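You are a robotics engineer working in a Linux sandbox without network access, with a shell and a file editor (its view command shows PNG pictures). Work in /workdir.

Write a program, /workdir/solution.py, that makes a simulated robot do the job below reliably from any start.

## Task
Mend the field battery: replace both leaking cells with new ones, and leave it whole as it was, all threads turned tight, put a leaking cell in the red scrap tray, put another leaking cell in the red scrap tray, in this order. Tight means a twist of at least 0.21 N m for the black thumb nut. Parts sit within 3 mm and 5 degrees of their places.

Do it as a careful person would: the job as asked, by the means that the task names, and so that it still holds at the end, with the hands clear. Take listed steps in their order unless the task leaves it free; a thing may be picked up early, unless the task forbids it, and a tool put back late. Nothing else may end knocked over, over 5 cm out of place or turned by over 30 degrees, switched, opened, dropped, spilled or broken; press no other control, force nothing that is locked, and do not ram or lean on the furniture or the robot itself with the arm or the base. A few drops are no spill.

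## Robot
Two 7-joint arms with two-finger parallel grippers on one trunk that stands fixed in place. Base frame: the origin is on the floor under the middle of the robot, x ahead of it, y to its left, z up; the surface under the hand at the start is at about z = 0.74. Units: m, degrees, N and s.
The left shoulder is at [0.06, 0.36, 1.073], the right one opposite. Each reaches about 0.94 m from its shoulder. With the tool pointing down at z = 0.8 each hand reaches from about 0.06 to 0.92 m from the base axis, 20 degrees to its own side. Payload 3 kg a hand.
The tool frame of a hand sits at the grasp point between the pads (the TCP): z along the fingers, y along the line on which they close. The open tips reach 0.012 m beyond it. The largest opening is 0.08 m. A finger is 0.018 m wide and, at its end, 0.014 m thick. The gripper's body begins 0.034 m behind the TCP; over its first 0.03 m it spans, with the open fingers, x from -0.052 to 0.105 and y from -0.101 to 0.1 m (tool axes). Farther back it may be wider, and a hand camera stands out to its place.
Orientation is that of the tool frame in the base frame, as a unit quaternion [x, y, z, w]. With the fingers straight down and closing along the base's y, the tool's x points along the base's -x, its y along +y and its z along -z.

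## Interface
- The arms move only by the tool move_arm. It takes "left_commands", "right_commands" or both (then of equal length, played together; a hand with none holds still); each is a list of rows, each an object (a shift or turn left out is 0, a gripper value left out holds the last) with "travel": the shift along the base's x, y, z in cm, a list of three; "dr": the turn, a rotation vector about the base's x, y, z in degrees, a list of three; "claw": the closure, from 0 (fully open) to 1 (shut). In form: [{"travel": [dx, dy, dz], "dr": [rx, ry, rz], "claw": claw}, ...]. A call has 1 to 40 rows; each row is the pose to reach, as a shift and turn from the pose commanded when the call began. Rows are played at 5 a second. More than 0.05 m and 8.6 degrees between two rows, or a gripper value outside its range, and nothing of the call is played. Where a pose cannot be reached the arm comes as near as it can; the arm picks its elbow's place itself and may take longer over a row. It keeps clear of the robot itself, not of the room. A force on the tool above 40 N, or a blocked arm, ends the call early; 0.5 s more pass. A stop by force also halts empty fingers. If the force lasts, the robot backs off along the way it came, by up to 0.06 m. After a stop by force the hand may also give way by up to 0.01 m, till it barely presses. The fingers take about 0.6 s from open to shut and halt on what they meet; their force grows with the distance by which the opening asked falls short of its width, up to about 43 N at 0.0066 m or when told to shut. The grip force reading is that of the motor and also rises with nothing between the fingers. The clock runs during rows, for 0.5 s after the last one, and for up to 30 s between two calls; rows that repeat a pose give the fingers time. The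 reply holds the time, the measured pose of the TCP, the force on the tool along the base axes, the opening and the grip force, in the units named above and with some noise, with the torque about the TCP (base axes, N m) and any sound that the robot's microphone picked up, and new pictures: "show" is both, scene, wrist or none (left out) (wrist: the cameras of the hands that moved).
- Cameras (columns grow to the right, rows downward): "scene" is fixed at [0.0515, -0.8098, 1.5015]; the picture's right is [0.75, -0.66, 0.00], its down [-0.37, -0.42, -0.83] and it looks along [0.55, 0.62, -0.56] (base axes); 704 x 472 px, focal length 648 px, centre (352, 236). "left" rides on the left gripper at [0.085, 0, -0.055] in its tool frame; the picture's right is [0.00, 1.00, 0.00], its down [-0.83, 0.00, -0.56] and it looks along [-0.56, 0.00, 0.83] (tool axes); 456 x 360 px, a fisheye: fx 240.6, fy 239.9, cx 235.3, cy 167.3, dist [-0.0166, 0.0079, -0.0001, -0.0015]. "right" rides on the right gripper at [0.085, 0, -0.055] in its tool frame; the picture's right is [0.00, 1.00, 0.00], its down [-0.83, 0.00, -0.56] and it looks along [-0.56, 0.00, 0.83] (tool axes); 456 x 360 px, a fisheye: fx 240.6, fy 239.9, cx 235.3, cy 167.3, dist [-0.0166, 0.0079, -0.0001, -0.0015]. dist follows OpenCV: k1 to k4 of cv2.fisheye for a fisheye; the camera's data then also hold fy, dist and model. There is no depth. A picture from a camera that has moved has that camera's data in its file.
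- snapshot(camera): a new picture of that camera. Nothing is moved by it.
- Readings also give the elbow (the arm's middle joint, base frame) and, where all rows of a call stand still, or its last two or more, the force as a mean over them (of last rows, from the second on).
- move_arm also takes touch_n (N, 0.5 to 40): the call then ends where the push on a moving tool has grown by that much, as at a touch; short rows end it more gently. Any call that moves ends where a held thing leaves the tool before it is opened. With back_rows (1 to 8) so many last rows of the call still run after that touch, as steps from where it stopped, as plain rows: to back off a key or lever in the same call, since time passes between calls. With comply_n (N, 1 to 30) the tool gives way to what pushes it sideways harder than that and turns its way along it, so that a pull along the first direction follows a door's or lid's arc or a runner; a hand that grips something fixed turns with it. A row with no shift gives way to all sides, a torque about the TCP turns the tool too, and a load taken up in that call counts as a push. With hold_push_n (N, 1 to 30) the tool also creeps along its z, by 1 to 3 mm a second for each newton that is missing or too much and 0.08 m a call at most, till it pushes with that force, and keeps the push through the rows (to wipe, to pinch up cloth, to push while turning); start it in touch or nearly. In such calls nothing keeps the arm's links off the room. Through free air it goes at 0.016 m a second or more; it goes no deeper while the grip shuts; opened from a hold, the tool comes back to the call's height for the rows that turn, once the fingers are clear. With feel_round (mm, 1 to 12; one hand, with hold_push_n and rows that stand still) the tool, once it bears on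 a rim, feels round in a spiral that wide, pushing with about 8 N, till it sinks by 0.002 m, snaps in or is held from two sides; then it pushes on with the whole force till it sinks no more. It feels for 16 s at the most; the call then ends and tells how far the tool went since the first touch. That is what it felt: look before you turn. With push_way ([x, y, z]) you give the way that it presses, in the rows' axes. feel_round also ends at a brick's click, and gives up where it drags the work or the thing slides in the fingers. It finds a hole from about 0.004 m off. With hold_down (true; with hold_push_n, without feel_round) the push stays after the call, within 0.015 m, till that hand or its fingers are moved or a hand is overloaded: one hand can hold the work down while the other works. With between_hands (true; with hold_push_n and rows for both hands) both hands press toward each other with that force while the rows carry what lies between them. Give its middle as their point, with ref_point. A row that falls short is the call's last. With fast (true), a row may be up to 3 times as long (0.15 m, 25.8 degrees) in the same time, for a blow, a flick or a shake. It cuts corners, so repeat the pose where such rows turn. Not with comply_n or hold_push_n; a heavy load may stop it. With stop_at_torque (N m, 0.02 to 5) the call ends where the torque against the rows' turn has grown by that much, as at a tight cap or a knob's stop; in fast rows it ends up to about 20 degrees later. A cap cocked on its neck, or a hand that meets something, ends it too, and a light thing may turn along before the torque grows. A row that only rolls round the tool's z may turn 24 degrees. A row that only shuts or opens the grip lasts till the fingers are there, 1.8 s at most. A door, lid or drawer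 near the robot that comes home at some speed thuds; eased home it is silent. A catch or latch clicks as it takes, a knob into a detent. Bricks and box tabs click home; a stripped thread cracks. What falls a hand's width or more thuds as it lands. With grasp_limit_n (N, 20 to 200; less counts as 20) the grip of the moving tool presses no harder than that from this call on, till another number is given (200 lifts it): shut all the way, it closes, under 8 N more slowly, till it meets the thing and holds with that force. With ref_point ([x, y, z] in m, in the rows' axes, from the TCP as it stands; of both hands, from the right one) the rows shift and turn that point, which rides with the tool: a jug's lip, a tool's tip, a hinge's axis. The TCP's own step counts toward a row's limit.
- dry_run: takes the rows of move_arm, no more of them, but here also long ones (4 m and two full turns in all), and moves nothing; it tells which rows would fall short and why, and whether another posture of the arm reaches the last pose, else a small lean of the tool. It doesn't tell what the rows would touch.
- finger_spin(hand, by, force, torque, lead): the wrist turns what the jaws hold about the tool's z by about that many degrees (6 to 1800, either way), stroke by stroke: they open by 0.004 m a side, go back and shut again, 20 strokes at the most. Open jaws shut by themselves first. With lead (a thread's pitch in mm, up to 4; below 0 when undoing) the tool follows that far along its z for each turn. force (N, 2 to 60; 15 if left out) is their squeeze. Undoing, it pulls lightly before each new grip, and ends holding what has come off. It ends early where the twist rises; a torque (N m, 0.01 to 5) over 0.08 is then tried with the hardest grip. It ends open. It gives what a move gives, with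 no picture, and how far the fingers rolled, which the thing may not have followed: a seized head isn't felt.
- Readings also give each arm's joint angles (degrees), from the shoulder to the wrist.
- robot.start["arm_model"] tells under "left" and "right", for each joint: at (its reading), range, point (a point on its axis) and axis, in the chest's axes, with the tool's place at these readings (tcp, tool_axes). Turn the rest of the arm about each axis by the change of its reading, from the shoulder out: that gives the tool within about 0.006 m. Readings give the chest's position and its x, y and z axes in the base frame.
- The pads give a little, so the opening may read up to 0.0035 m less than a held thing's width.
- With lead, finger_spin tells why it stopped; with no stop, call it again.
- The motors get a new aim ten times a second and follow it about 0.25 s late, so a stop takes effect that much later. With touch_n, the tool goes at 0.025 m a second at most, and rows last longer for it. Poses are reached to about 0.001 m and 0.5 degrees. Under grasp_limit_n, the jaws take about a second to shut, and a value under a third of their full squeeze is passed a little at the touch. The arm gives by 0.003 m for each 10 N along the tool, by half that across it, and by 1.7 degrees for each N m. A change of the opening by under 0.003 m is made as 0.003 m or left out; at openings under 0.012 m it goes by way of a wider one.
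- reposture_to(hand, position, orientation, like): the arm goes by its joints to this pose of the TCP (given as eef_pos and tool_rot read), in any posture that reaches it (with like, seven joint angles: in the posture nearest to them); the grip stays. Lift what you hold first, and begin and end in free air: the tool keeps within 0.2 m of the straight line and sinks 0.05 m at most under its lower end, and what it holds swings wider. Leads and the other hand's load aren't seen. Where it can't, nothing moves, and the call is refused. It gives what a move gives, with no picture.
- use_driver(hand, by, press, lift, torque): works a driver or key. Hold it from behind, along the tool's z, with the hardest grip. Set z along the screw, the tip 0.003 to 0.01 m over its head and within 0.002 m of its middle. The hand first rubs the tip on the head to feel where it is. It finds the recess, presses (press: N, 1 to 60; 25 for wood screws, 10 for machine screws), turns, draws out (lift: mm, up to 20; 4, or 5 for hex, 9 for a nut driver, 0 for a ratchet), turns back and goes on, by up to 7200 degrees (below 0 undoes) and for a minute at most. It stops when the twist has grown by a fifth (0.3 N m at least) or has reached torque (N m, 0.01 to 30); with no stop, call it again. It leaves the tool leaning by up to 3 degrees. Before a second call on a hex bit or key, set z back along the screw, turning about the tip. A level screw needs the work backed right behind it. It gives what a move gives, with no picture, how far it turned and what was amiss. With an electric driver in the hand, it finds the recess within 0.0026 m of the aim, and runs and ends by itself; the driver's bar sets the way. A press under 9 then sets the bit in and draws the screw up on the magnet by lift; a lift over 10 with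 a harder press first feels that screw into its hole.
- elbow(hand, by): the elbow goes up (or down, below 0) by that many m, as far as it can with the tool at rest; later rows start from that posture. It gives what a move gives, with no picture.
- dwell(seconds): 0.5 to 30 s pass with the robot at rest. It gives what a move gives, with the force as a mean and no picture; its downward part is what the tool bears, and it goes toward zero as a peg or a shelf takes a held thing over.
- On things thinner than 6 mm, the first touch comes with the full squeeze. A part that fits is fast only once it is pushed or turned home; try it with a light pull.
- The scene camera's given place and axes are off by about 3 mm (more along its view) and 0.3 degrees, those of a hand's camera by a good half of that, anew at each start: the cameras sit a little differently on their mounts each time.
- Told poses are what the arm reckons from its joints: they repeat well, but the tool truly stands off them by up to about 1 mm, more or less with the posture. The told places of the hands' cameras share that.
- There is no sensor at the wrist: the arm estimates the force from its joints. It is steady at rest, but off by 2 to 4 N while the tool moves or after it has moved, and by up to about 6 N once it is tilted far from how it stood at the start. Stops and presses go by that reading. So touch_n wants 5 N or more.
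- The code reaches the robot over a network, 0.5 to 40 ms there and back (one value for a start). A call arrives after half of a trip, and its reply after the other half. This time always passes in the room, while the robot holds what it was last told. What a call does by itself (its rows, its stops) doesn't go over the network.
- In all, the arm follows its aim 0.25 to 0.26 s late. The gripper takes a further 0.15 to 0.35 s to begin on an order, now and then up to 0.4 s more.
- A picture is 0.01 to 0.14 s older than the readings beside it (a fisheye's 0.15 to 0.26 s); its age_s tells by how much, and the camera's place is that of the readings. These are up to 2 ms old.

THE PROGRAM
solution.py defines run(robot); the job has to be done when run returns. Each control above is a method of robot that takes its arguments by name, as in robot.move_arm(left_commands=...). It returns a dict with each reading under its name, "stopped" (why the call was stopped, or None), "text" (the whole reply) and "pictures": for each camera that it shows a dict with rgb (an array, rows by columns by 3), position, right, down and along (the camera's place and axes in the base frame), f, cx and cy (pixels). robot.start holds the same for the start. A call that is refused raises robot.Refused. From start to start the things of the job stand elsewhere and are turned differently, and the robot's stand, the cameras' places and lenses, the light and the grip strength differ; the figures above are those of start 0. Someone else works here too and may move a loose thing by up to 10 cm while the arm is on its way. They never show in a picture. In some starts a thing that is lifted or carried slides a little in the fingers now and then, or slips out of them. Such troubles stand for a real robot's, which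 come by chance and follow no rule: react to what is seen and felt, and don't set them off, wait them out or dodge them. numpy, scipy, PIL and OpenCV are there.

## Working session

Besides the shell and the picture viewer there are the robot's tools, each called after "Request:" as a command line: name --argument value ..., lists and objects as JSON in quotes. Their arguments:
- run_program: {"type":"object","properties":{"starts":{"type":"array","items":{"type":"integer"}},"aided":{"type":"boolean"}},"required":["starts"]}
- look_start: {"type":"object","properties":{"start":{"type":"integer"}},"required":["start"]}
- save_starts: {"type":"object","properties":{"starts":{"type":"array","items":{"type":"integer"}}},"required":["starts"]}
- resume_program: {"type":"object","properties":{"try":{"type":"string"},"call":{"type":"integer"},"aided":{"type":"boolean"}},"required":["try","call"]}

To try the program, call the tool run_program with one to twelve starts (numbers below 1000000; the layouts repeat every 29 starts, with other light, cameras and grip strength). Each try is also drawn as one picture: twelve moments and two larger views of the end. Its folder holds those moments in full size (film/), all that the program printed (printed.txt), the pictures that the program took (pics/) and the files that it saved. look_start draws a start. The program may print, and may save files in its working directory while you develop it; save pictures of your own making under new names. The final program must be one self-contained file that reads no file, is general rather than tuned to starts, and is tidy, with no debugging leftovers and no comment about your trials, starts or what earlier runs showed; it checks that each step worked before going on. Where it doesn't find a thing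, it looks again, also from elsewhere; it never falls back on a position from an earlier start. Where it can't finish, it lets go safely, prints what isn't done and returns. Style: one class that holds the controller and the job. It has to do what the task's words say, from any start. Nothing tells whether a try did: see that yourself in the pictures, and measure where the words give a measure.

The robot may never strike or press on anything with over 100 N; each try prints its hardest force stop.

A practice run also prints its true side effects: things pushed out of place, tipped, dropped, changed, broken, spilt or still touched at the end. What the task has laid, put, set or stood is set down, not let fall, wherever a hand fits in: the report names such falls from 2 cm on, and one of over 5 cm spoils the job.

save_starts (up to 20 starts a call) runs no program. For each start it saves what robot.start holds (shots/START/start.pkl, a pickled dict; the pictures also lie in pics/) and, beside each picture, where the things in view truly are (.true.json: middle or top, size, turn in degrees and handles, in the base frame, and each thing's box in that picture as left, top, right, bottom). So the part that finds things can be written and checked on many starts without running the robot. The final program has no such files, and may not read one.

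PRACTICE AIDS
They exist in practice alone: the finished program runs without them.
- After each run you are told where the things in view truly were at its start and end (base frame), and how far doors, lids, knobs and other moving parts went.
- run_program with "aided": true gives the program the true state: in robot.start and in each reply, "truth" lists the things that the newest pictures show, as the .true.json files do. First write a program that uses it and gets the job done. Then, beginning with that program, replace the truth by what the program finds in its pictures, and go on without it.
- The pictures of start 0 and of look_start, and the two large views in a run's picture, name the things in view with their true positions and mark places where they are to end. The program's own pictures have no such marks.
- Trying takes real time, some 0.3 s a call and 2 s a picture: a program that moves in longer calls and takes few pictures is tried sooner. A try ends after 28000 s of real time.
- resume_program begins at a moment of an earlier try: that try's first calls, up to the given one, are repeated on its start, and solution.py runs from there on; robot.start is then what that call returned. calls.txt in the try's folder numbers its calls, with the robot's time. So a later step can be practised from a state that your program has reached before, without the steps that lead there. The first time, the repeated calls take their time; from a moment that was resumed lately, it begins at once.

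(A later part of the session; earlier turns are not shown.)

```bash
cd /workdir && cat src/c_motion.py
```

```text
    # ------------------------------------------------------------------ moving the hand at work

    def pose(self):
        return (np.array(self.state[self.hand + "_eef_pos"]),
                Rotation.from_quat(self.state[self.hand + "_tool_rot"]).as_matrix())

    def angles(self):
        """The tool's yaw, pitch and roll from straight down; the wrist joint tells the yaw's full turns."""
        angles = Rotation.from_matrix(self.pose()[1] @ TOOL_DOWN).as_euler("ZYX", degrees=True)
        wrist = SIDES[self.hand] * (self.state[self.hand + "_joint angles"][6] - 20)
        angles[0] += 360 * round((wrist - angles[0]) / 360)
        return angles

    @staticmethod
    def tool(angles):
        return Rotation.from_euler("ZYX", angles, degrees=True).as_matrix() @ TOOL_DOWN

    def width(self):
        return self.state[self.hand + "_grip_width"]

    def torque(self):
        return self.state[self.hand + "_ft_torque"][2]

    def ask(self, control, **arguments):
        try:
            return getattr(self.robot, control)(**arguments)
        except self.robot.Refused as refusal:
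            raise RuntimeError(f"{control} was refused: {refusal}") from None

    def receive(self, reply):
        """Takes in a reply, and notices if the held thing has gone."""
        self.state = reply
        if self.held:
            thing, (tcp, tool) = self.held, self.pose()
            thing.pos, thing.rot = tcp + tool @ self.grip.pos, tool @ self.grip.rot
            if self.width() < self.grip.width - .008 or "held thing" in (reply["stopped"] or ""):
                self.held, thing.astray = None, True
                raise RuntimeError(f"the {thing.kind} slipped out of the fingers")

    def play(self, rows, **options):
        self.receive(self.ask("move_arm", **{self.hand + "_commands": rows}, **options))
        return self.state["stopped"]

    def rows(self, shift, swing, count):
        """Even steps that shift the tool and change its angles, also by more than half a turn."""
        start, tool = self.angles(), self.pose()[1]
        rows, turn = [], np.zeros(3)
        for share in np.arange(1, count + 1) / count:
            short = Rotation.from_matrix(self.tool(start + swing * share) @ tool.T).as_rotvec(degrees=True)
            long = short * (1 - 360 / max(np.linalg.norm(short), 1))
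            turn = min(short, long, key=lambda way: np.linalg.norm(way - turn))
            rows.append({"travel": (100 * shift * share).tolist(), "dr": turn.tolist()})
        return rows

    def go(self, pos, angles=None, touch=None, pace=.005):
        """Moves the tool to a pose. With touch (N) it goes by pace a row, and tells whether it met something."""
        shift, swing = pos - self.pose()[0], np.zeros(3) if angles is None else angles - self.angles()
        count = int(max(np.linalg.norm(shift) / (pace if touch else .04), np.linalg.norm(swing) / 8)) + 1
        if count >= MOST_ROWS:
            return self.go(pos - shift / 2, self.angles() + swing / 2, touch, pace) or self.go(pos, angles, touch, pace)
        rows = self.rows(shift, swing, count)
        if touch:
            return bool(self.play(rows, touch_n=touch))
        if self.play(rows + rows[-1:]):
            raise RuntimeError(f"the {self.hand} arm was stopped: {self.state['stopped']}")
        return False

    def lift(self, height, **options):
        return self.go(self.pose()[0] + height * UP, **options)

    def twist(self, degrees, rise=0.0):
        """Rolls the downward tool about its own axis, anticlockwise seen from above."""
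        count = int(abs(degrees) / 22) + 1
        rows = [{"travel": [0, 0, 100 * rise * k / count], "dr": [0, 0, degrees * k / count]}
                for k in range(1, count + 1)]
        if self.play(rows):
            raise RuntimeError(f"the {self.hand} wrist was stopped: {self.state['stopped']}")

    def open_to(self, opening):
        self.held = None
        self.play([{"claw": float(np.clip(1 - opening / OPEN, 0, 1))}])

    def shut(self, force=FULL_GRIP):
        self.play([{"claw": 1.0}], grasp_limit_n=force)

    def passing_height(self, pitch=0):
        """The TCP's height at which the hand and what it holds pass over everything on the way to a pitch."""
        points = GRIPPER_CORNERS
        if self.held:
            points = np.r_[points, self.grip.points]
        return SAFE_HEIGHT + self.depth(points, np.linspace(self.angles()[1], pitch, 9)).max()

    def rise(self, pitch=0):
        lack = self.passing_height(pitch) - self.pose()[0][2]
        if lack > .002:
            self.lift(lack)

    def travel(self, pos, angles):
        """Goes over everything to above a place, no lower than it is."""
        self.rise(angles[1])
        self.go(np.array([pos[0], pos[1], max(pos[2], self.passing_height(angles[1]))]), np.array(angles, float))

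    def can_reach(self, pos, angles):
        """Whether the arm can travel to above a pose and go down to it."""
        tcp = self.pose()[0]
        above = np.array([pos[0], pos[1], self.passing_height(angles[1])])
        rows = self.rows(above - tcp, angles - self.angles(), 12)
        rows.append({**rows[-1], "travel": (100 * (pos - tcp)).tolist()})
        return "fall short" not in self.ask("dry_run", **{self.hand + "_commands": rows})["text"]

    def retire(self):
        self.travel((.38, SIDES[self.hand] * .48, 1.02), (0, 0, 0))

    def use(self, hand):
        if self.hand not in (None, hand):
            self.retire()
        self.hand = hand

    def look(self):
        picture = self.ask("snapshot", camera=self.hand)["pictures"][self.hand]
        return self.make_view(picture, self.hand, *self.pose(), self.width())

    # ------------------------------------------------------------------ choosing hands, grasps and places

    @staticmethod
    def stretch(hand, pos):
        return np.linalg.norm(pos[..., :2] - SHOULDER * (1, SIDES[hand]), axis=-1)

    def nearest_hand(self, *places):
        return min(SIDES, key=lambda hand: max(self.stretch(hand, place) for place in places))

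    @staticmethod
    def heading(direction):
        return np.degrees(np.arctan2(direction[1], direction[0]))

    def yaws(self, heading=0.0, period=15, span=STROKE):
        """The yaws within a span of the wrist that lie a whole number of periods from a heading."""
        yaws = heading % period + np.arange(-360, 360, period)
        return yaws[np.abs(yaws - WRIST_MIDDLE[self.hand]) <= span / 2]

    def awkwardness(self, yaw):
        """What it costs to turn the wrist to a yaw, in metres of room that it is worth."""
        return 3e-5 * abs(yaw - self.angles()[0]) + 4e-5 * abs(yaw - WRIST_MIDDLE[self.hand])

    def across_battery(self):
        """The yaw at which the fingers close across the battery, the camera on the hand's own side."""
        return self.yaws(self.heading(self.battery[0].rot[:, 0]), 180, 180)[0]

    def bench_top(self, gaps=14):
        """The bench as mapped, with the gaps filled that things standing on it leave."""
        return ndimage.binary_closing(np.pad(self.bare, 20), iterations=gaps)[20:-20, 20:-20]

    def inland(self):
        """How far each point of the map is from where the bench ends or is hidden."""
        return ndimage.distance_transform_edt(self.bench_top()) * GRID_STEP

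    def obstacles(self, but):
        """Points on the known things, and on a slope over what else keeps the bench from being seen."""
        depth = ndimage.distance_transform_edt(~self.bare) * GRID_STEP
        enclosed, behind = self.bench_top(), GRID[..., 0] > self.battery[0].pos[0] + .1
        height = np.minimum(1.4 * depth, np.where(enclosed, .033, .3))
        unknown = (GRID + height[..., None] * UP)[(depth > .015) & (depth < .2) & (enclosed | behind)]
        return np.concatenate([unknown] + [self.surface(thing, .006)[0] for thing in self.things if thing is not but])

    def clearance(self, obstacles, tcp, angles, opening):
        """The least gap between the obstacles and the hand at a pose."""
        obstacles = obstacles[np.linalg.norm(obstacles[:, :2] - tcp[:2], axis=1) < .3]
        x, y, z = ((obstacles - tcp) @ self.tool(angles)).T
        points, half = np.c_[x, np.abs(y), z], opening / 2
        boxes = np.array(GRIPPER_BODY + [[(-.013, half + .004, -1), (.013, half + .042, -.008)],
                                         [(-.01, half, -1), (.01, half + .016, .012)]])
        gaps = np.maximum(boxes[:, None, 0] - points, points - boxes[:, None, 1]).max(-1)
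        to_wrist = np.maximum(np.hypot(x, y) - WRIST[0], z - WRIST[1])[obstacles[:, 2] < SAFE_HEIGHT]
        return min(gaps.min(initial=1.0), to_wrist.min(initial=1.0))

    @staticmethod
    def depth(points, pitches):
        """How far points of the tool frame reach below the TCP at each pitch."""
        angle = np.radians(pitches)
        return (np.outer(points[:, 2], np.cos(angle)) - np.outer(points[:, 0], np.sin(angle))).max(0)

    def grip_on(self, thing, points, tcp, tool, width):
        """How a thing with these surface points sits in a hand, and how that hand best sets it down.

        pitch brings it as nearly the right way up as the hand's bulk allows, or else lays it on its side;
        tilt is what is left.
        """
        grip = SimpleNamespace(pos=(thing.pos - tcp) @ tool, rot=tool.T @ thing.rot, width=width,
                               points=(points - tcp) @ tool)
        pitches = np.arange(-55, 55, .25)
        upright = -self.depth(grip.rot[None, :, 2], pitches)
        tilts = np.degrees(np.arccos(np.clip(upright * thing.way_up if thing.way_up else abs(upright), -1, 1)))
        blocked = self.depth(GRIPPER_CORNERS[:-2], pitches) > self.depth(grip.points, pitches)
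        stands = tilts < PARTS[thing.kind].rights
        best = np.argmin(np.where(stands, tilts, 90 + abs(tilts - 90)) + .02 * abs(pitches) + 360 * blocked)
        grip.pitch, grip.tilt, grip.stands = pitches[best], tilts[best], stands[best]
        grip.ready = abs(grip.pitch) < 10 and grip.tilt < 6 and width == PARTS[thing.kind].width
        return grip

    def pinches(self, thing):
        """The ways to pinch a thing as it lies: (point, yaws, width)."""
        part, axis = PARTS[thing.kind], thing.rot[:, 2]
        top = thing.pos + part.grasp * axis * np.sign(axis[2])
        if thing in self.battery and thing.kind != "nut":
            return [(top, [self.across_battery()], part.width)]
        if thing.kind in ("link", "bar") and abs(thing.rot[2, 1]) < .7:
            yaws = self.yaws(self.heading(thing.rot[:, 0]), 180, 350)
            if thing.kind == "link" and axis[2] < 0:    # held near one end, it can be tipped over the other
                return [(thing.pos + along * thing.rot[:, 0] + .004 * UP, yaws, part.width) for along in (-.03, .03)]
            by_peg = [(thing.pos + .022 * axis, self.yaws(), PEG)] if thing.kind == "link" else []
            return [(top, yaws, part.width)] + by_peg
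        if thing.kind == "link" and axis[2] < -.25:     # the fingers stand it on its side
            yaws = self.yaws(self.heading(thing.rot[:, 0]), 180, 350)
            return [(thing.pos + along * thing.rot[:, 0] + .012 * UP, yaws, PLATE) for along in (-.024, .024)]
        if abs(axis[2]) > .8:
            return [(top, self.yaws(), part.width)]
        return [(thing.pos + along * axis + .002 * UP, self.yaws(self.heading(axis) + turn, 180, 350), width)
                for along, turn, width in part.lying]

    def choose_grasp(self, thing):
        """The best grasp within reach: one with room for the hand that lets the thing be carried upright."""
        obstacles, points = self.obstacles(thing), self.surface(thing, .006)[0]
        obstacles = obstacles[np.linalg.norm(obstacles - thing.pos, axis=1) < .3]
        choices = []
        for pitch in sorted(range(-40, 50, 5), key=abs):
            for point, yaws, width in self.pinches(thing):
                for yaw, (higher, spare) in product(yaws, ((0, .024), (0, .012), (.004, .024))):
                    tcp, angles, opening = point + higher * UP, np.array([yaw, pitch, 0]), min(width + spare, OPEN)
                    if tcp[2] - self.depth(GRIPPER_CORNERS, pitch)[0] < BENCH:
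                        continue
                    gap = self.clearance(obstacles, tcp, angles, opening)
                    grip = self.grip_on(thing, points, tcp, self.tool(angles), width)
                    failures = sum(np.abs(angles - failed).max() < 12 for failed in self.failed_grasps)
                    merit = (min(gap, .025) + 20 * min(gap, .002) + .02 * (grip.ready - failures)
                             - 1e-3 * max(grip.tilt, 4) - self.awkwardness(yaw)
                             - 1e-4 * (abs(pitch) + abs(grip.pitch)) - .004 * (spare < .02) - 2 * higher)
                    choices.append(SimpleNamespace(merit=merit, tcp=tcp, angles=angles, opening=opening,
                                                   width=width, gap=gap,
                                                   easy=grip.ready and gap > .004 and not failures))
            if thing in self.battery or any(choice.easy for choice in choices):
                break
        tried = set()
        for choice in sorted(choices, key=lambda choice: -choice.merit):
            way = choice.angles[0], choice.angles[1] // 20
            if way not in tried and len(tried) < 16 and self.can_reach(choice.tcp, choice.angles):
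                return choice
            tried.add(way)
        raise RuntimeError(f"the {thing.kind} is out of reach")

    def choose_shove(self, thing):
        """The best stroke of the shut fingers, if any, that gets a thing into the open: (start, way, angles)."""
        obstacles, points = self.obstacles(thing), self.surface(thing, .008)[0]
        obstacles = obstacles[np.linalg.norm(obstacles - thing.pos, axis=1) < .35]
        nearby, inland, choices = cKDTree(obstacles[:, :2]), self.inland(), []
        for way in (self.yawed(heading)[:, 0] for heading in range(0, 360, 10)):
            rooms = [nearby.query((points + far * way)[:, :2])[0].min() for far in (0, .02, .05, .08)]
            if min(rooms[1:]) < min(rooms[0], .008) or inland[self.cell(thing.pos + .08 * way)] < .12:
                continue
            rear = np.array([*thing.pos[:2], BENCH + .02]) + ((points - thing.pos) @ way).min() * way
            for back, *angles in product((.014, .035), self.yaws(self.heading(way), 45), (0, -25, 25), [0]):
                start = rear - back * way
                gap = min(self.clearance(obstacles, start + far * way, angles, 0) for far in (0, .09))
                if gap > -.003 and self.clearance(points, start, angles, 0) > 0:
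                    choices.append((rooms[-1] + 5 * min(gap, .004), start, way, np.array(angles)))
        choices.sort(key=lambda choice: -choice[0])
        return next((choice[1:] for choice in choices[:20] if self.can_reach(choice[1], choice[3])), None)

    def carrying_pose(self, pos, yaw):
        """The tool's place and angles that hold the held thing at a place, as upright as can be."""
        angles = np.array([yaw, self.grip.pitch, 0])
        return pos - self.tool(angles) @ self.grip.pos, angles

    def landing_pose(self, spot, yaw):
        """The same for the held thing just touching a level surface at a spot."""
        tcp, angles = self.carrying_pose(spot, yaw)
        tcp[2] = spot[2] + self.depth(self.grip.points, angles[1])[0]
        return tcp, angles

    def poses_at(self, spot, yaw):
        """The pose that sets the held thing down and, if it will lie, the slanted one to stand it up from."""
        tcp, angles = self.landing_pose(spot, yaw)
        if self.grip.stands:
            return [(tcp, angles)]
        foot = -self.tool(angles) @ self.grip.rot[:, 2] * (self.held.way_up or 1)
        return [(tcp, angles), (spot + .02 * UP, np.array([self.yaws(self.heading(foot), 360, 360)[0], -30, 0]))]

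    def landing_yaw(self, spot, yaws, obstacles, room):
        """Of these yaws, the handiest at which the hand has room to set its load down at a spot, if any."""
        choices = []
        for yaw in yaws:
            gap = min(self.clearance(obstacles, *pose, self.grip.width + .024) for pose in self.poses_at(spot, yaw))
            if gap > room:
                choices.append((self.awkwardness(yaw) - min(gap, .025), yaw))
        for _, yaw in sorted(choices):
            if all(self.can_reach(*pose) for pose in self.poses_at(spot, yaw)):
                return yaw
        return None

    def parking_spot(self, goal):
        """The nearest bare place for the held thing that leaves room to take every loose thing again."""
        thing = self.held
        room, inland = ndimage.distance_transform_edt(self.bare) * GRID_STEP, self.inland()
        obstacles, holder = self.obstacles(thing), self.battery[0]
        others = cKDTree(np.concatenate([self.surface(t, .01)[0] for t in self.things if t is not thing]
                                        + self.shunned)[:, :2])
        footprint = (self.surface(thing, .02)[0] - thing.pos)[:, :2]
        low = [t for t in self.things if t.kind in ("nut", "link", "bar") and t not in self.battery + [thing]]
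        spots = GRID[::2, ::2][self.bare[::2, ::2]]
        spots = spots[np.maximum(self.stretch(self.hand, spots), self.stretch(self.nearest_hand(goal), spots)) < .72]
        way = np.linalg.norm((spots - thing.pos)[:, :2], axis=1) + np.linalg.norm((spots - goal)[:, :2], axis=1)
        spots = spots[np.argsort(way + .3 * (spots[:, 0] > holder.pos[0] - .08))]
        tall = "cell" in thing.kind
        margin = .07 if tall else .045 if self.grip.ready else .09
        free = .03 if tall or self.grip.ready else .07
        yaws = [self.angles()[0]] if thing.kind in ("link", "bar") and self.grip.ready else self.yaws(period=45)
        for ease in (1, .75, .5):
            for spot in spots:
                rim = spot[:2] + footprint
                cells = self.cell(rim)
                if (room[cells].min() < free * ease or inland[cells].min() < .09 * ease
                        or others.query(rim)[0].min() < margin * ease
                        or tall and any(np.linalg.norm((t.pos - spot)[:2]) < .12 + .03 * ease for t in low)):
                    continue
                yaw = self.landing_yaw(spot, yaws, obstacles, .02 * ease)
                if yaw is not None:
                    return spot, yaw
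        raise RuntimeError(f"there is no room to put the {thing.kind} down")
```

```bash
cd /workdir && sed -n 1,330p src/d_job.py
```

```text
    # ------------------------------------------------------------------ keeping the model true

    def survey(self, outlooks):
        """Pictures of the whole bench, from both hands if they are free."""
        views = []
        for hand in [self.hand] if self.held else sorted(SIDES, key=lambda hand: hand != self.hand):
            self.use(hand)
            if not self.held:
                self.open_to(OPEN)
            for x, y, z, pitch in outlooks:
                self.travel((x, SIDES[hand] * y, z), (0, pitch, 0))
                views.append(self.look())
        self.map_bench(views)
        return views

    def inspect(self, pos):
        """Pictures of a place from all sides."""
        self.use(self.nearest_hand(pos))
        self.open_to(OPEN)
        views = []
        for yaw in sorted(self.yaws(0, 90, 330), reverse=bool(self.angles()[0] > WRIST_MIDDLE[self.hand])):
            above = np.array([*pos[:2], BENCH + .19]) - self.yawed(yaw) @ (.02, 0, 0)
            if self.can_reach(above, np.array([yaw, 0, 0])):
                self.travel(above, (yaw, 0, 0))
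                views.append(self.look())
        return views

    def find(self, groups, views, within=None, near=None):
        """Finds each group in the views, or else in further ones from other places."""
        looked_further = False
        for group in groups:
            while not self.search(views, group, self.bench_top() if within is None else within, near=near):
                if looked_further:
                    raise RuntimeError(f"the {group[0].kind} is nowhere to be seen")
                views, looked_further = views + self.survey(MORE_OUTLOOKS), True
            self.things += [thing for thing in group if thing not in self.things]
        return views

    def around(self, pos, radius):
        """The part of the bench near a place where a thing can have got to."""
        return self.bench_top(8) & (np.linalg.norm(GRID[..., :2] - pos[:2], axis=-1) < radius)

    def confirm(self, views, group):
        """Fits a group where it should be; in doubt, also looks for a better fit nearby in the newest view."""
        lead = group[0]
        pos, rot = lead.pos, lead.rot
        proof = self.proof(views, group, self.slack(lead, .004, 3))
        if proof > SURE_PROOF and (lead.perched or not lead.astray):
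            return
        if proof < LEAST_PROOF:
            self.put(group, pos, rot)
        to_beat = max(proof + .08, LEAST_PROOF)
        if not self.search(views[-1:], group, self.around(pos, .16), to_beat) and proof < LEAST_PROOF:
            lead.astray = True
            raise RuntimeError(f"the {lead.kind} is not where it was")

    def check_battery(self, view, *parts):
        """Fits the battery as a whole, then the given parts, which have some play, one by one."""
        self.confirm([view], self.battery)
        for part in parts:
            if self.proof([view], [part], self.slack(part, .001, .7)) < LEAST_PROOF:
                raise RuntimeError(f"the {part.kind} is not in its place")

    def note_grip(self, thing, width):
        self.held, self.grip = thing, self.grip_on(thing, self.surface(thing, .004)[0], *self.pose(), width)

    def check_grip(self, view):
        """Measures how the held thing sits in the fingers, for it may have slid or swung."""
        thing, axes = self.held, self.yawed(self.angles()[0])
        pos, rot, fits = thing.pos, thing.rot, []
        for swing, slid in product((0, 3), (0, .004, .008, .012)):
            self.put([thing], pos - slid * UP, rot)
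            proof = self.proof([view], [thing], np.array([.0003, .0003, .003, 0, swing, .2]), axes)
            fits.append((proof - 5 * slid - .02 * swing, thing.pos, thing.rot))
        proof, thing.pos, thing.rot = max(fits, key=lambda fit: fit[0])
        self.note_grip(thing, self.grip.width)
        return proof

    def recover(self, thing):
        """After a trouble: frees the hand and finds out where everything is now."""
        scene = thing.pos
        if self.held:
            self.rise()
            self.park(scene)
        self.open_to(max(self.width(), PARTS[thing.kind].width + .016))
        self.rise()
        views = self.inspect(scene) + self.survey(OUTLOOKS)
        if thing in self.battery:
            self.battery.remove(thing)
        self.things.remove(thing)
        try:
            for group in [self.battery] + [[other] for other in self.things if other not in self.battery]:
                lead, pos, rot = group[0], group[0].pos, group[0].rot
                if self.proof(self.nearest_views(views, pos), group, self.slack(lead, .003, 3)) < LEAST_PROOF:
                    self.put(group, pos, rot)
                    self.search(views, group, self.around(pos, .16), SURE_PROOF)
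        finally:
            self.things.append(thing)
        self.locate(thing, views)
        if not self.parts("bar") and abs((scene - self.battery[0].pos) @ self.battery[0].rot[:, 1]) < .1:
            for link in self.parts("link"):
                if link is not thing and not self.locate(link, views):
                    self.knocked_off.append(link)

    def locate(self, part, views):
        """Finds a part that may have fallen, and tells whether it is in its place on the battery."""
        if part in self.battery:
            self.battery.remove(part)
        seated = self.fit_in_seat(part, views)
        part.astray = not seated
        if seated:
            self.battery.append(part)
        else:
            self.find([[part]], views, self.around(part.pos, .6), near=part.pos)
        return seated

    def fit_in_seat(self, thing, views):
        """Moves a part into its seat if the views show it there, and tells whether they do."""
        if thing.seat is None or any(part.seat == thing.seat and self.alike(thing, part) for part in self.battery):
            return False
        pos, rot, place = thing.pos, thing.rot, self.seat_place(thing)
        if np.linalg.norm((pos - place)[:2]) < .06:
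            thing.perched, fits = True, []
            for lower in (0, .0075) if thing.kind == "nut" else (0,):
                self.put([thing], place - lower * UP, self.battery[0].rot @ (LEVEL if rot[2, 2] > 0 else FLIPPED))
                proof = self.proof(self.nearest_views(views, place), [thing], self.slack(thing, .002, 2))
                fits.append((proof, thing.pos, thing.rot))
            proof, thing.pos, thing.rot = max(fits, key=lambda fit: fit[0])
            if LEAST_PROOF < proof < GOOD_PROOF:
                self.search(views, [thing], self.around(place, .06), proof - PERCHED_DOUBT / 2, near=place)
            off = thing.pos - place
            if proof > .4 and max(np.linalg.norm(off[:2]), off[2]) < .003 and abs(thing.rot[2, 2]) > .997:
                self.settle(thing, BENCH)
                thing.pos, thing.perched = place + min(off[2], 0) * UP * (thing.kind == "nut"), False
                return True
        self.put([thing], pos, rot)
        return False

    # ------------------------------------------------------------------ taking and putting

    def stays(self, thing, views, limit):
        """Fits a thing to the views, and tells whether it lies about as it was thought to."""
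        pos, rot = thing.pos, thing.rot
        if thing in self.battery:
            self.check_battery(views[-1], thing)
        else:
            self.confirm(views, [thing])
        turned = 0 if self.round_from_above(thing) else np.linalg.norm(thing.rot[:, 0] - rot[:, 0])
        tipped = np.linalg.norm(thing.rot[:, 2] - rot[:, 2])
        return np.linalg.norm(thing.pos - pos) < limit and max(turned, tipped) < .25

    def overlook(self, bar):
        """Finds the bar in a picture that shows both its ends, which those from close by do not."""
        yaw = min(self.yaws(self.heading(bar.rot[:, 1]), 180), key=abs)
        self.travel(np.array([*bar.pos[:2], BENCH + .2]), (yaw, 0, 0))
        bar.astray = True
        self.confirm([self.look()], [bar])

    def drag(self, bar):
        """Hooks the fingertips into two of the bar's holes and draws it away from what it lies beside."""
        obstacles = self.obstacles(bar)
        offsets = obstacles[obstacles[:, 2] > BENCH + .03] - bar.pos
        way = -bar.rot[:, 1] * np.sign(offsets[np.linalg.norm(offsets, axis=1).argmin()] @ bar.rot[:, 1])
        angles, opening = np.array([self.yaws(self.heading(-way), 360, 360)[0], -22, 0]), LINKS[-1] - .014
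        middle = bar.pos + .005 * way - self.tool(angles) @ GRIPPER_CORNERS[-1]
        tcp = max((middle + bar.rot[:, 0] * hole / 2 for hole in LINKS[::2]),
                  key=lambda tcp: self.clearance(obstacles, tcp, angles, opening))
        self.travel(tcp, angles)
        self.open_to(opening)
        self.go(tcp + .012 * UP, angles, touch=8)
        self.lift(-.016, touch=6, pace=.0015)
        self.go(self.pose()[0] + .08 * way, touch=20)
        self.lift(.02)
        bar.pos = bar.pos + .08 * way

    def shove(self, thing, start, way, angles):
        self.travel(start, angles)
        self.open_to(0)
        if not self.go(start, angles, touch=8):
            self.go(start + .09 * way, touch=10)
            thing.pos = thing.pos + .07 * way
        self.lift(.04, touch=10)

    def make_room(self, thing):
        """Moves a thing that lies too close to others for the fingers, if there is a way to."""
        if thing.kind == "bar" and thing.pos[2] < BENCH + .009:
            self.drag(thing)
        elif self.failed_grasps and thing.pos[2] < BENCH + .035 and (stroke := self.choose_shove(thing)):
            self.shove(thing, *stroke)
        else:
            return
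        raise RuntimeError(f"the {thing.kind} had to be moved clear first")

    def reach(self, thing):
        """Brings the open fingers round a thing, after a look from above and another from close by."""
        def approach(above):
            self.failed_grasps = failed + [grasp.angles]
            turn = 0 if self.round_from_above(thing) else self.heading((thing.rot @ rot.T)[:, 0])
            goal = thing.pos + self.yawed(turn) @ (grasp.tcp - pos) + above * UP
            angles = grasp.angles + (turn, 0, 0)
            if above:
                self.go(np.array([*goal[:2], self.pose()[0][2]]), angles)
            if self.go(goal, angles, touch=8) and self.pose()[0][2] > goal[2] + .004:
                raise RuntimeError(f"something is in the way to the {thing.kind}")

        failed = self.failed_grasps
        if thing.kind == "bar" and thing not in self.battery:
            self.overlook(thing)
        for _ in range(5):
            self.failed_grasps = failed
            self.rise()
            grasp, pos, rot = self.choose_grasp(thing), thing.pos, thing.rot
            if grasp.gap < .002 and thing not in self.battery:
                self.make_room(thing)
            self.travel(grasp.tcp + .06 * UP, grasp.angles)
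            self.open_to(grasp.opening)
            views = [self.look()]
            if self.stays(thing, views, .012):
                approach(.028)
                if self.stays(thing, views + [self.look()], .006):
                    break
        else:
            raise RuntimeError(f"the {thing.kind} keeps moving")
        approach(0)
        return grasp

    def take(self, thing):
        grasp = self.reach(thing)
        if thing.kind == "nut" and thing in self.battery:
            self.unscrew(thing)
        self.shut()
        self.hold(thing, grasp.width)

    def hold(self, thing, width):
        """Checks that the shut fingers hold the thing, notes how, and lifts it."""
        if abs(self.width() - width) > .004:
            raise RuntimeError(f"the fingers missed the {thing.kind}")
        tcp, tool = self.pose()
        closing = tool[:, 1] @ thing.rot
        if abs(closing[2]) > .7 or thing.kind in ("link", "bar") and width == PARTS[thing.kind].width:
            squared = np.round(closing / np.abs(closing).max() * .51)
        else:
            squared = closing * (1, 1, 0)
        thing.rot = thing.rot @ Rotation.align_vectors([closing], [squared])[0].as_matrix()
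        thing.pos = thing.pos - tool[:, 1] * ((thing.pos - tcp) @ tool[:, 1])
        self.proof([self.look()], [thing], np.array([.0005, .0003, .0005, 0, 0, .3]), self.yawed(self.angles()[0]))
        thing.astray = thing.perched = False
        self.failed_grasps = []
        self.note_grip(thing, width)
        if thing in self.battery:
            self.battery.remove(thing)
        if self.lift(PARTS[thing.kind].sink + .004, touch=25):
            raise RuntimeError(f"the {thing.kind} does not come free")
        self.rise()

    def let_go(self):
        """Opens the fingers, draws the hand up and takes a picture of what it left."""
        self.open_to(self.grip.width + .016)
        self.lift(.03)
        return self.look()

    def set_down(self, spot, yaw):
        """Lowers the held thing till it rests on a level surface at a spot, and lets go."""
        thing, (tcp, angles) = self.held, self.landing_pose(spot, yaw)
        touched = self.go(tcp + .008 * UP, angles, touch=8) or self.lift(-.022, touch=6, pace=.0015)
        if not touched or self.pose()[0][2] > tcp[2] + .015:
            self.shunned.append(spot[None])
            raise RuntimeError(f"the {thing.kind} does not come to rest where it should")
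        thing.astray = self.grip.tilt > 10
        self.settle(thing, spot[2])
        self.confirm([self.let_go()], [thing])

    def settle(self, thing, floor):
        """Notes that a thing comes to rest on a level surface in the way that is nearest to how it is held."""
        rest, height, _ = min(RESTS[thing.kind], key=lambda rest: abs(rest[0][2, 2] - thing.rot[2, 2]))
        flat = 2 if abs(rest[2, 2]) < .5 else 0
        thing.rot = self.yawed(self.heading(thing.rot[:, flat]) - self.heading(rest[:, flat])) @ rest
        thing.pos = np.array([*thing.pos[:2], floor + height])

    def park(self, goal):
        spot, yaw = self.parking_spot(goal)
        self.travel(*self.landing_pose(spot, yaw))
        self.check_grip(self.look())
        self.set_down(spot, yaw)

    def seat_place(self, thing):
        """Where a part belongs; a link belongs midway over its two cells."""
        holder = self.battery[0]
        place = holder.pos + holder.rot @ (thing.seat, 0, PARTS[thing.kind].seat)
        cells = [t.pos for t in self.battery if "cell" in t.kind and abs(t.seat - thing.seat) < .03]
        if thing.kind == "link":
            place[:2] = np.mean(cells + [place], 0)[:2]
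        return place

    def seat(self):
        """Puts the held part in its place on the battery."""
        thing = self.held
        part, across = PARTS[thing.kind], self.battery[0].rot[:, 1]
        aside = -.07 * across * np.sign(across[0]) * (thing.kind == "bar")    # the bar hides what is right below it

        def aim(above, off=0, turn=0):
            yaw = self.across_battery() + turn
            if thing.kind in ("link", "bar"):
                yaw -= (self.heading(thing.rot[:, 0]) - self.angles()[0] + 90) % 180 - 90
            return self.carrying_pose(self.seat_place(thing) + above * UP + off, yaw)

        def check():
            view = self.look()
            self.check_grip(view)
            self.check_battery(view)
            if not self.grip.ready:
                raise RuntimeError(f"the {thing.kind} has swung in the fingers")

        def gap():
            return thing.pos[2] - self.seat_place(thing)[2]

        self.travel(*aim(0, aside))
        check()
        self.travel(*aim(0, aside))
        for attempt, (along, sideways, turn) in enumerate(NUDGES * (thing.kind == "bar")):
            if self.go(*aim(part.sink + .006, aside), touch=8) and gap() > part.sink + .012:
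                raise RuntimeError(f"something is in the way of the {thing.kind}")
            check()
            self.go(*aim(part.sink + .005, self.battery[0].rot @ (along, sideways, 0), turn), touch=8)
            self.lift(-part.sink - .01, touch=6, pace=.002)
            if gap() > .0025 and attempt and thing.kind != "bar":
                self.play([{}] * 3, hold_push_n=8, feel_round=3)
            if gap() < .0025:
                break
            self.lift(part.sink + .006 - gap())
```

```bash
cd /workdir && sed -n 330,620p src/d_job.py
```

```text
            self.lift(part.sink + .006 - gap())
        else:
            raise RuntimeError(f"the {thing.kind} does not go into its place")
        self.settle(thing, BENCH)
        thing.pos = self.seat_place(thing)
        self.battery.append(thing)
        self.check_battery(self.let_go(), thing)

    def scrap(self, tray):
        """Looks at the tray from beside it, and stands the held cell in it, clear of its walls and contents."""
        thing = self.held
        for _ in range(3):
            was, away = tray.pos, self.heading(thing.pos - tray.pos)
            yaw = min(self.yaws(away + 90, 180), key=lambda yaw: abs(yaw - self.angles()[0]))
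            self.travel(tray.pos + self.yawed(away) @ (.11, 0, .16), (yaw, 0, 0))
            view = self.look()
            self.check_grip(view)
            self.confirm([view], [tray])
            if np.linalg.norm(tray.pos - was) < .02:
                break
        inside = [t.pos for t in self.things if t.kind == "leaking cell" and t is not thing and self.in_tray(t, tray)]
        spots = [tray.pos + tray.rot @ (x, 0, TRAY_FLOOR) for x in (-.027, .027)]
        spot = max(spots, key=lambda spot: min([np.linalg.norm(spot - pos) for pos in inside], default=1))
        yaw = self.landing_yaw(spot, self.yaws(), self.obstacles(thing), -.004)
        if yaw is None:
            raise RuntimeError("there is no room for the hand over the tray")
        self.travel(self.pose()[0], self.landing_pose(spot, yaw)[1])
        self.go(*self.landing_pose(spot + .08 * UP, yaw))
        self.set_down(spot, yaw)
        if not self.in_tray(thing, tray):
            raise RuntimeError("the leaking cell is not in the tray")

    @staticmethod
    def in_tray(thing, tray):
        return bool((np.abs((thing.pos - tray.pos) @ tray.rot) < (.052, .042, .03)).all())

    def persist(self, thing, step):
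        """Repeats a step till it is done with a thing. After each trouble it finds out where everything is."""
        troubled = False
        for _ in range(12):
            try:
                if troubled:
                    self.recover(thing)
                troubled = False
                if step():
                    return
            except RuntimeError as trouble:
                print(f"Trouble: {trouble}.")
                troubled = True
        raise TimeoutError(f"the {thing.kind} could not be put in place")

    def bring(self, thing, goal, deliver=None):
        """Takes a thing and delivers it, or else parks it upright on its way to where goal tells.

        It is parked first if it has fallen over, if it lies where only the other hand reaches,
        or if its fall has knocked a link off the battery.
        """
        def step():
            hand = self.nearest_hand(thing.pos, goal())
            direct = max(self.stretch(hand, thing.pos), self.stretch(hand, goal())) < REACH
            self.use(hand if direct else self.nearest_hand(thing.pos))
            self.take(thing)
            if deliver and direct and self.grip.ready and not self.knocked_off:
                deliver()
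                return True
            self.park(goal())
            while self.knocked_off:
                self.install(self.knocked_off.pop())
            return not deliver and abs(thing.rot[2, 2]) > .9

        self.persist(thing, step)

    def install(self, part):
        def deliver():
            self.seat()
            if part.kind == "nut":
                self.run_down(part)

        self.bring(part, lambda: self.seat_place(part), deliver)

    # ------------------------------------------------------------------ the thumb nuts

    def stroke(self, nut, way, force):
        """Turns a nut by one stroke of the wrist: way is 1 to undo it, -1 to do it up."""
        self.wind_back(nut, way)
        self.shut(force)
        if abs(self.width() - PARTS["nut"].width) > .004:
            raise RuntimeError("the fingers missed the nut")
        rise = way * STROKE / 360 * THREAD_PITCH
        self.twist(way * STROKE, rise)
        nut.pos = nut.pos + rise * UP

    def wind_back(self, nut, way):
        """Brings the open fingers round the nut to where a stroke begins."""
        if self.width() < PARTS["nut"].width + .008:
            self.open_to(PARTS["nut"].width + .012)
        yaw = WRIST_MIDDLE[self.hand] - way * STROKE / 2
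        self.twist(yaw - self.angles()[0])
        self.go(nut.pos + PARTS["nut"].grasp * UP, np.array([yaw, 0, 0]))

    def unscrew(self, nut):
        """Spins a nut up its stud till it is off the thread and between the fingers."""
        top = self.seat_place(nut)[2]
        while nut.pos[2] < top - .0005:
            self.stroke(nut, 1, FULL_GRIP)
        for _ in range(2):
            self.wind_back(nut, 0)
            self.receive(self.ask("finger_spin", hand=self.hand, by=-720, force=25, lead=-1000 * THREAD_PITCH))
            if "come off" in (self.state["stopped"] or ""):
                nut.pos = self.pose()[0] - PARTS["nut"].grasp * UP
                return
        self.wind_back(nut, 0)      # a nut that only rested on the thread gives no such sign
        proof = self.proof([self.look()], [nut], np.array([.0005, .0005, .003, 0, 0, 0]))
        if proof < SURE_PROOF or nut.pos[2] < top - .002:
            raise RuntimeError("the nut does not come off its stud")

    def twist_felt(self):
        """Turns a nut on in short steps, till the fingers slip on it if it is home, and returns the peak twist."""
        self.shut()
        twists = []
        for _ in range(8):
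            self.twist(-20)
            twists.append(self.torque())
        return float(np.mean(sorted(twists)[-3:]))

    def travel_left(self, nut):
        return nut.pos[2] - self.battery[0].pos[2] - NUT_HOME

    def run_down(self, nut):
        """Spins a nut down till it is just short of the bar. Running freely, it gives the torque reading's zero."""
        torques = []
        self.go(nut.pos + PARTS["nut"].grasp * UP, touch=8)
        while self.travel_left(nut) > STROKE / 360 * THREAD_PITCH:
            self.stroke(nut, -1, 20)
            torques.append(self.torque())
        self.idling[nut.seat] = self.hand, np.median(torques)
        self.check_battery(self.let_go(), nut)

    def tighten(self, nut):
        """Turns a nut that has been run down till it has twice borne the full twist."""
        if nut not in self.battery or self.travel_left(nut) > .003:
            self.install(nut)
        hand, zero = self.idling[nut.seat]
        self.use(hand)
        self.reach(nut)
        twists = np.zeros(0)
        while len(twists) < 9 and np.sum(twists > TIGHT) < 2:
            self.wind_back(nut, -1)
            twists = np.append(twists, self.twist_felt() - zero)
        nut.pos, self.failed_grasps = nut.pos - self.travel_left(nut) * UP, []
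        self.check_battery(self.let_go(), nut)
        if np.sum(twists > TIGHT) < 2:
            raise RuntimeError(f"a nut bears only {np.median(twists):.2f} N m")
        print(f"A nut is tight at {twists[-1]:.2f} N m.")
        return True

    # ------------------------------------------------------------------ the job

    def model_battery(self):
        """The whole battery, not yet placed."""
        parts = [self.thing("holder", (0, 0, 0))]
        for kind, seats in (("new cell", POCKETS), ("link", LINKS), ("bar", (0,)), ("nut", STUDS)):
            for seat in seats:
                parts.append(self.thing(kind, (seat, 0, NUT_HOME if kind == "nut" else PARTS[kind].seat)))
                parts[-1].seat = seat
        return parts

    def calibrate(self):
        """Measures where the hand's camera truly sits, from views of the battery with the wrist turned."""
        side, holder = SIDES[self.hand], self.battery[0]
        for _ in range(3):
            outward, views = holder.rot[:, 0] * side * np.sign(holder.rot[1, 0]), []
            for out, height, turn in ((.03, .19, 0), (.11, .135, 0), (.1, .145, 90), (.08, .145, 180)):
                self.travel(holder.pos + out * outward + height * UP, (-side * turn, 0, 0))
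                views.append(self.look())
            if self.fit_mount(views) > .65:
                return
            self.mount[self.hand] = np.zeros(6)
            self.find([self.battery], self.survey(OUTLOOKS))
        raise RuntimeError(f"the {self.hand} camera's pictures do not agree with each other")

    def fit_mount(self, views):
        """Fits the camera's place and the battery together, from several first guesses. Tells how well."""
        holder, others = self.battery[0], [thing for thing in self.things if thing not in self.battery]
        pos, rot, fits = holder.pos, holder.rot, []
        for x, y in product((0, -.003, .003), repeat=2):
            self.mount[self.hand] = np.array([x, y, 0, 0, 0, 0], float)
            self.put(self.battery, pos + views[0].tool @ (x, y, 0) / 2, rot)
            for view in views:
                self.aim(view)
            share = self.refine(views, self.battery, others, self.slack(holder, .004, 2), mount=True,
                                reaches=(12, 10, 8, 6, 4, 3, 2.5, 2, 2))
            fits.append((share, self.mount[self.hand], holder.pos, holder.rot))
        share, self.mount[self.hand], *pose = max(fits, key=lambda fit: fit[0])
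        self.put(self.battery, *pose)
        return share

    def read_cells(self):
        """Tells from the front which cells leak, and by the rings round the pockets which way up each goes."""
        holder = self.battery[0]
        self.travel(holder.pos + (-.05, 0, .135), (0, 0, 0))
        view = self.look()
        self.check_battery(view)
        angle = np.radians(np.arange(0, 360, 6))
        circle = np.c_[np.cos(angle), np.sin(angle), np.zeros(len(angle))]

        def warm(points):
            colours = self.colours_at(view, points[self.in_sight(view, points, self.things)])
            return np.sum(colours & WARM > 0) > np.sum(colours & BLUE > 0)

        for cell in self.parts("new cell"):
            foot = np.array([*cell.pos[:2], holder.pos[2]])
            cell.rot = LEVEL if warm(foot + .0205 * circle + .0325 * UP) else FLIPPED
            if warm(np.concatenate([foot + .0165 * circle + z * UP for z in (.037, .041, .045)])):
                cell.kind, cell.solids = "leaking cell", SOLIDS["leaking cell"]

    def parts(self, kind):
        return [thing for thing in self.battery if thing.kind == kind]

    def take_stock(self):
        """Finds the battery, the tray and the spare cells. Returns the spares."""
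        for hand in SIDES:
            self.hand = hand
            self.retire()
        self.battery = self.model_battery()
        self.tray, *spares = (self.thing(kind, (0, 0, 0)) for kind in ("tray", "new cell", "new cell"))
        self.find([self.battery, [self.tray]] + [[spare] for spare in spares], self.survey(OUTLOOKS))
        self.read_cells()
        for hand in sorted(SIDES, key=lambda hand: hand != self.hand):
            self.use(hand)
            self.calibrate()
        return spares

    def mend(self, spares):
        """Opens the battery, swaps the leaking cells and closes it again. Returns the leaking cells."""
        leaking, whole = self.parts("leaking cell"), len(self.battery)
        if len(leaking) != len(spares):
            raise RuntimeError(f"{len(leaking)} cells seem to leak, not {len(spares)}")
        nuts = sorted(self.parts("nut"), key=lambda nut: self.nearest_hand(nut.pos) != self.hand)
        covers = self.parts("bar") + [link for link in self.parts("link")
                                      if any(abs(cell.seat - link.seat) < .03 for cell in leaking)]
        ways_up = [np.sign(cell.rot[2, 2]) for cell in leaking]
        for part in nuts + covers:
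            self.bring(part, lambda: self.seat_place(part))
        for cell in leaking:
            self.bring(cell, lambda: self.tray.pos)
        for cell, way_up in zip(leaking, ways_up):
            spare = max(spares, key=lambda spare: spare.rot[2, 2] * way_up)
            spares.remove(spare)
            spare.seat, spare.way_up = cell.seat, way_up
            self.install(spare)
        for part in covers[::-1]:
            self.install(part)
        nuts.sort(key=lambda nut: self.nearest_hand(self.seat_place(nut)) != self.hand)
        for nut in nuts:
            self.install(nut)
        for nut in nuts[::-1]:      # only now, for a nut tightened by itself tips the bar
            self.persist(nut, lambda: self.tighten(nut))
        if len(self.battery) != whole or self.parts("leaking cell"):
            raise RuntimeError("the battery is not whole")
        return leaking

    def stand_down(self):
        """Sets down whatever is held, opens the fingers and takes the hand clear."""
        for _ in range(3):
            try:
                if self.held:
                    self.rise()
                    self.park(self.held.pos)
                self.open_to(self.width() + .016)
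                self.retire()
                return
            except RuntimeError as trouble:
                print(f"Trouble: {trouble}.")

    def run(self):
        to_do = ["mend the battery", "put a leaking cell in the tray", "put another leaking cell in the tray"]
        try:
            leaking = self.mend(self.take_stock())
            to_do.pop(0)
            for cell in leaking:
                self.bring(cell, lambda: self.tray.pos, lambda: self.scrap(self.tray))
                to_do.pop(0)
        except Exception as trouble:
            print(f"Giving up: {trouble}.")
        self.stand_down()
        print(f"Not done: {'; '.join(to_do)}." if to_do else "The battery is mended, both cells are in the tray.")


def run(robot):
    BatteryMender(robot).run()
```

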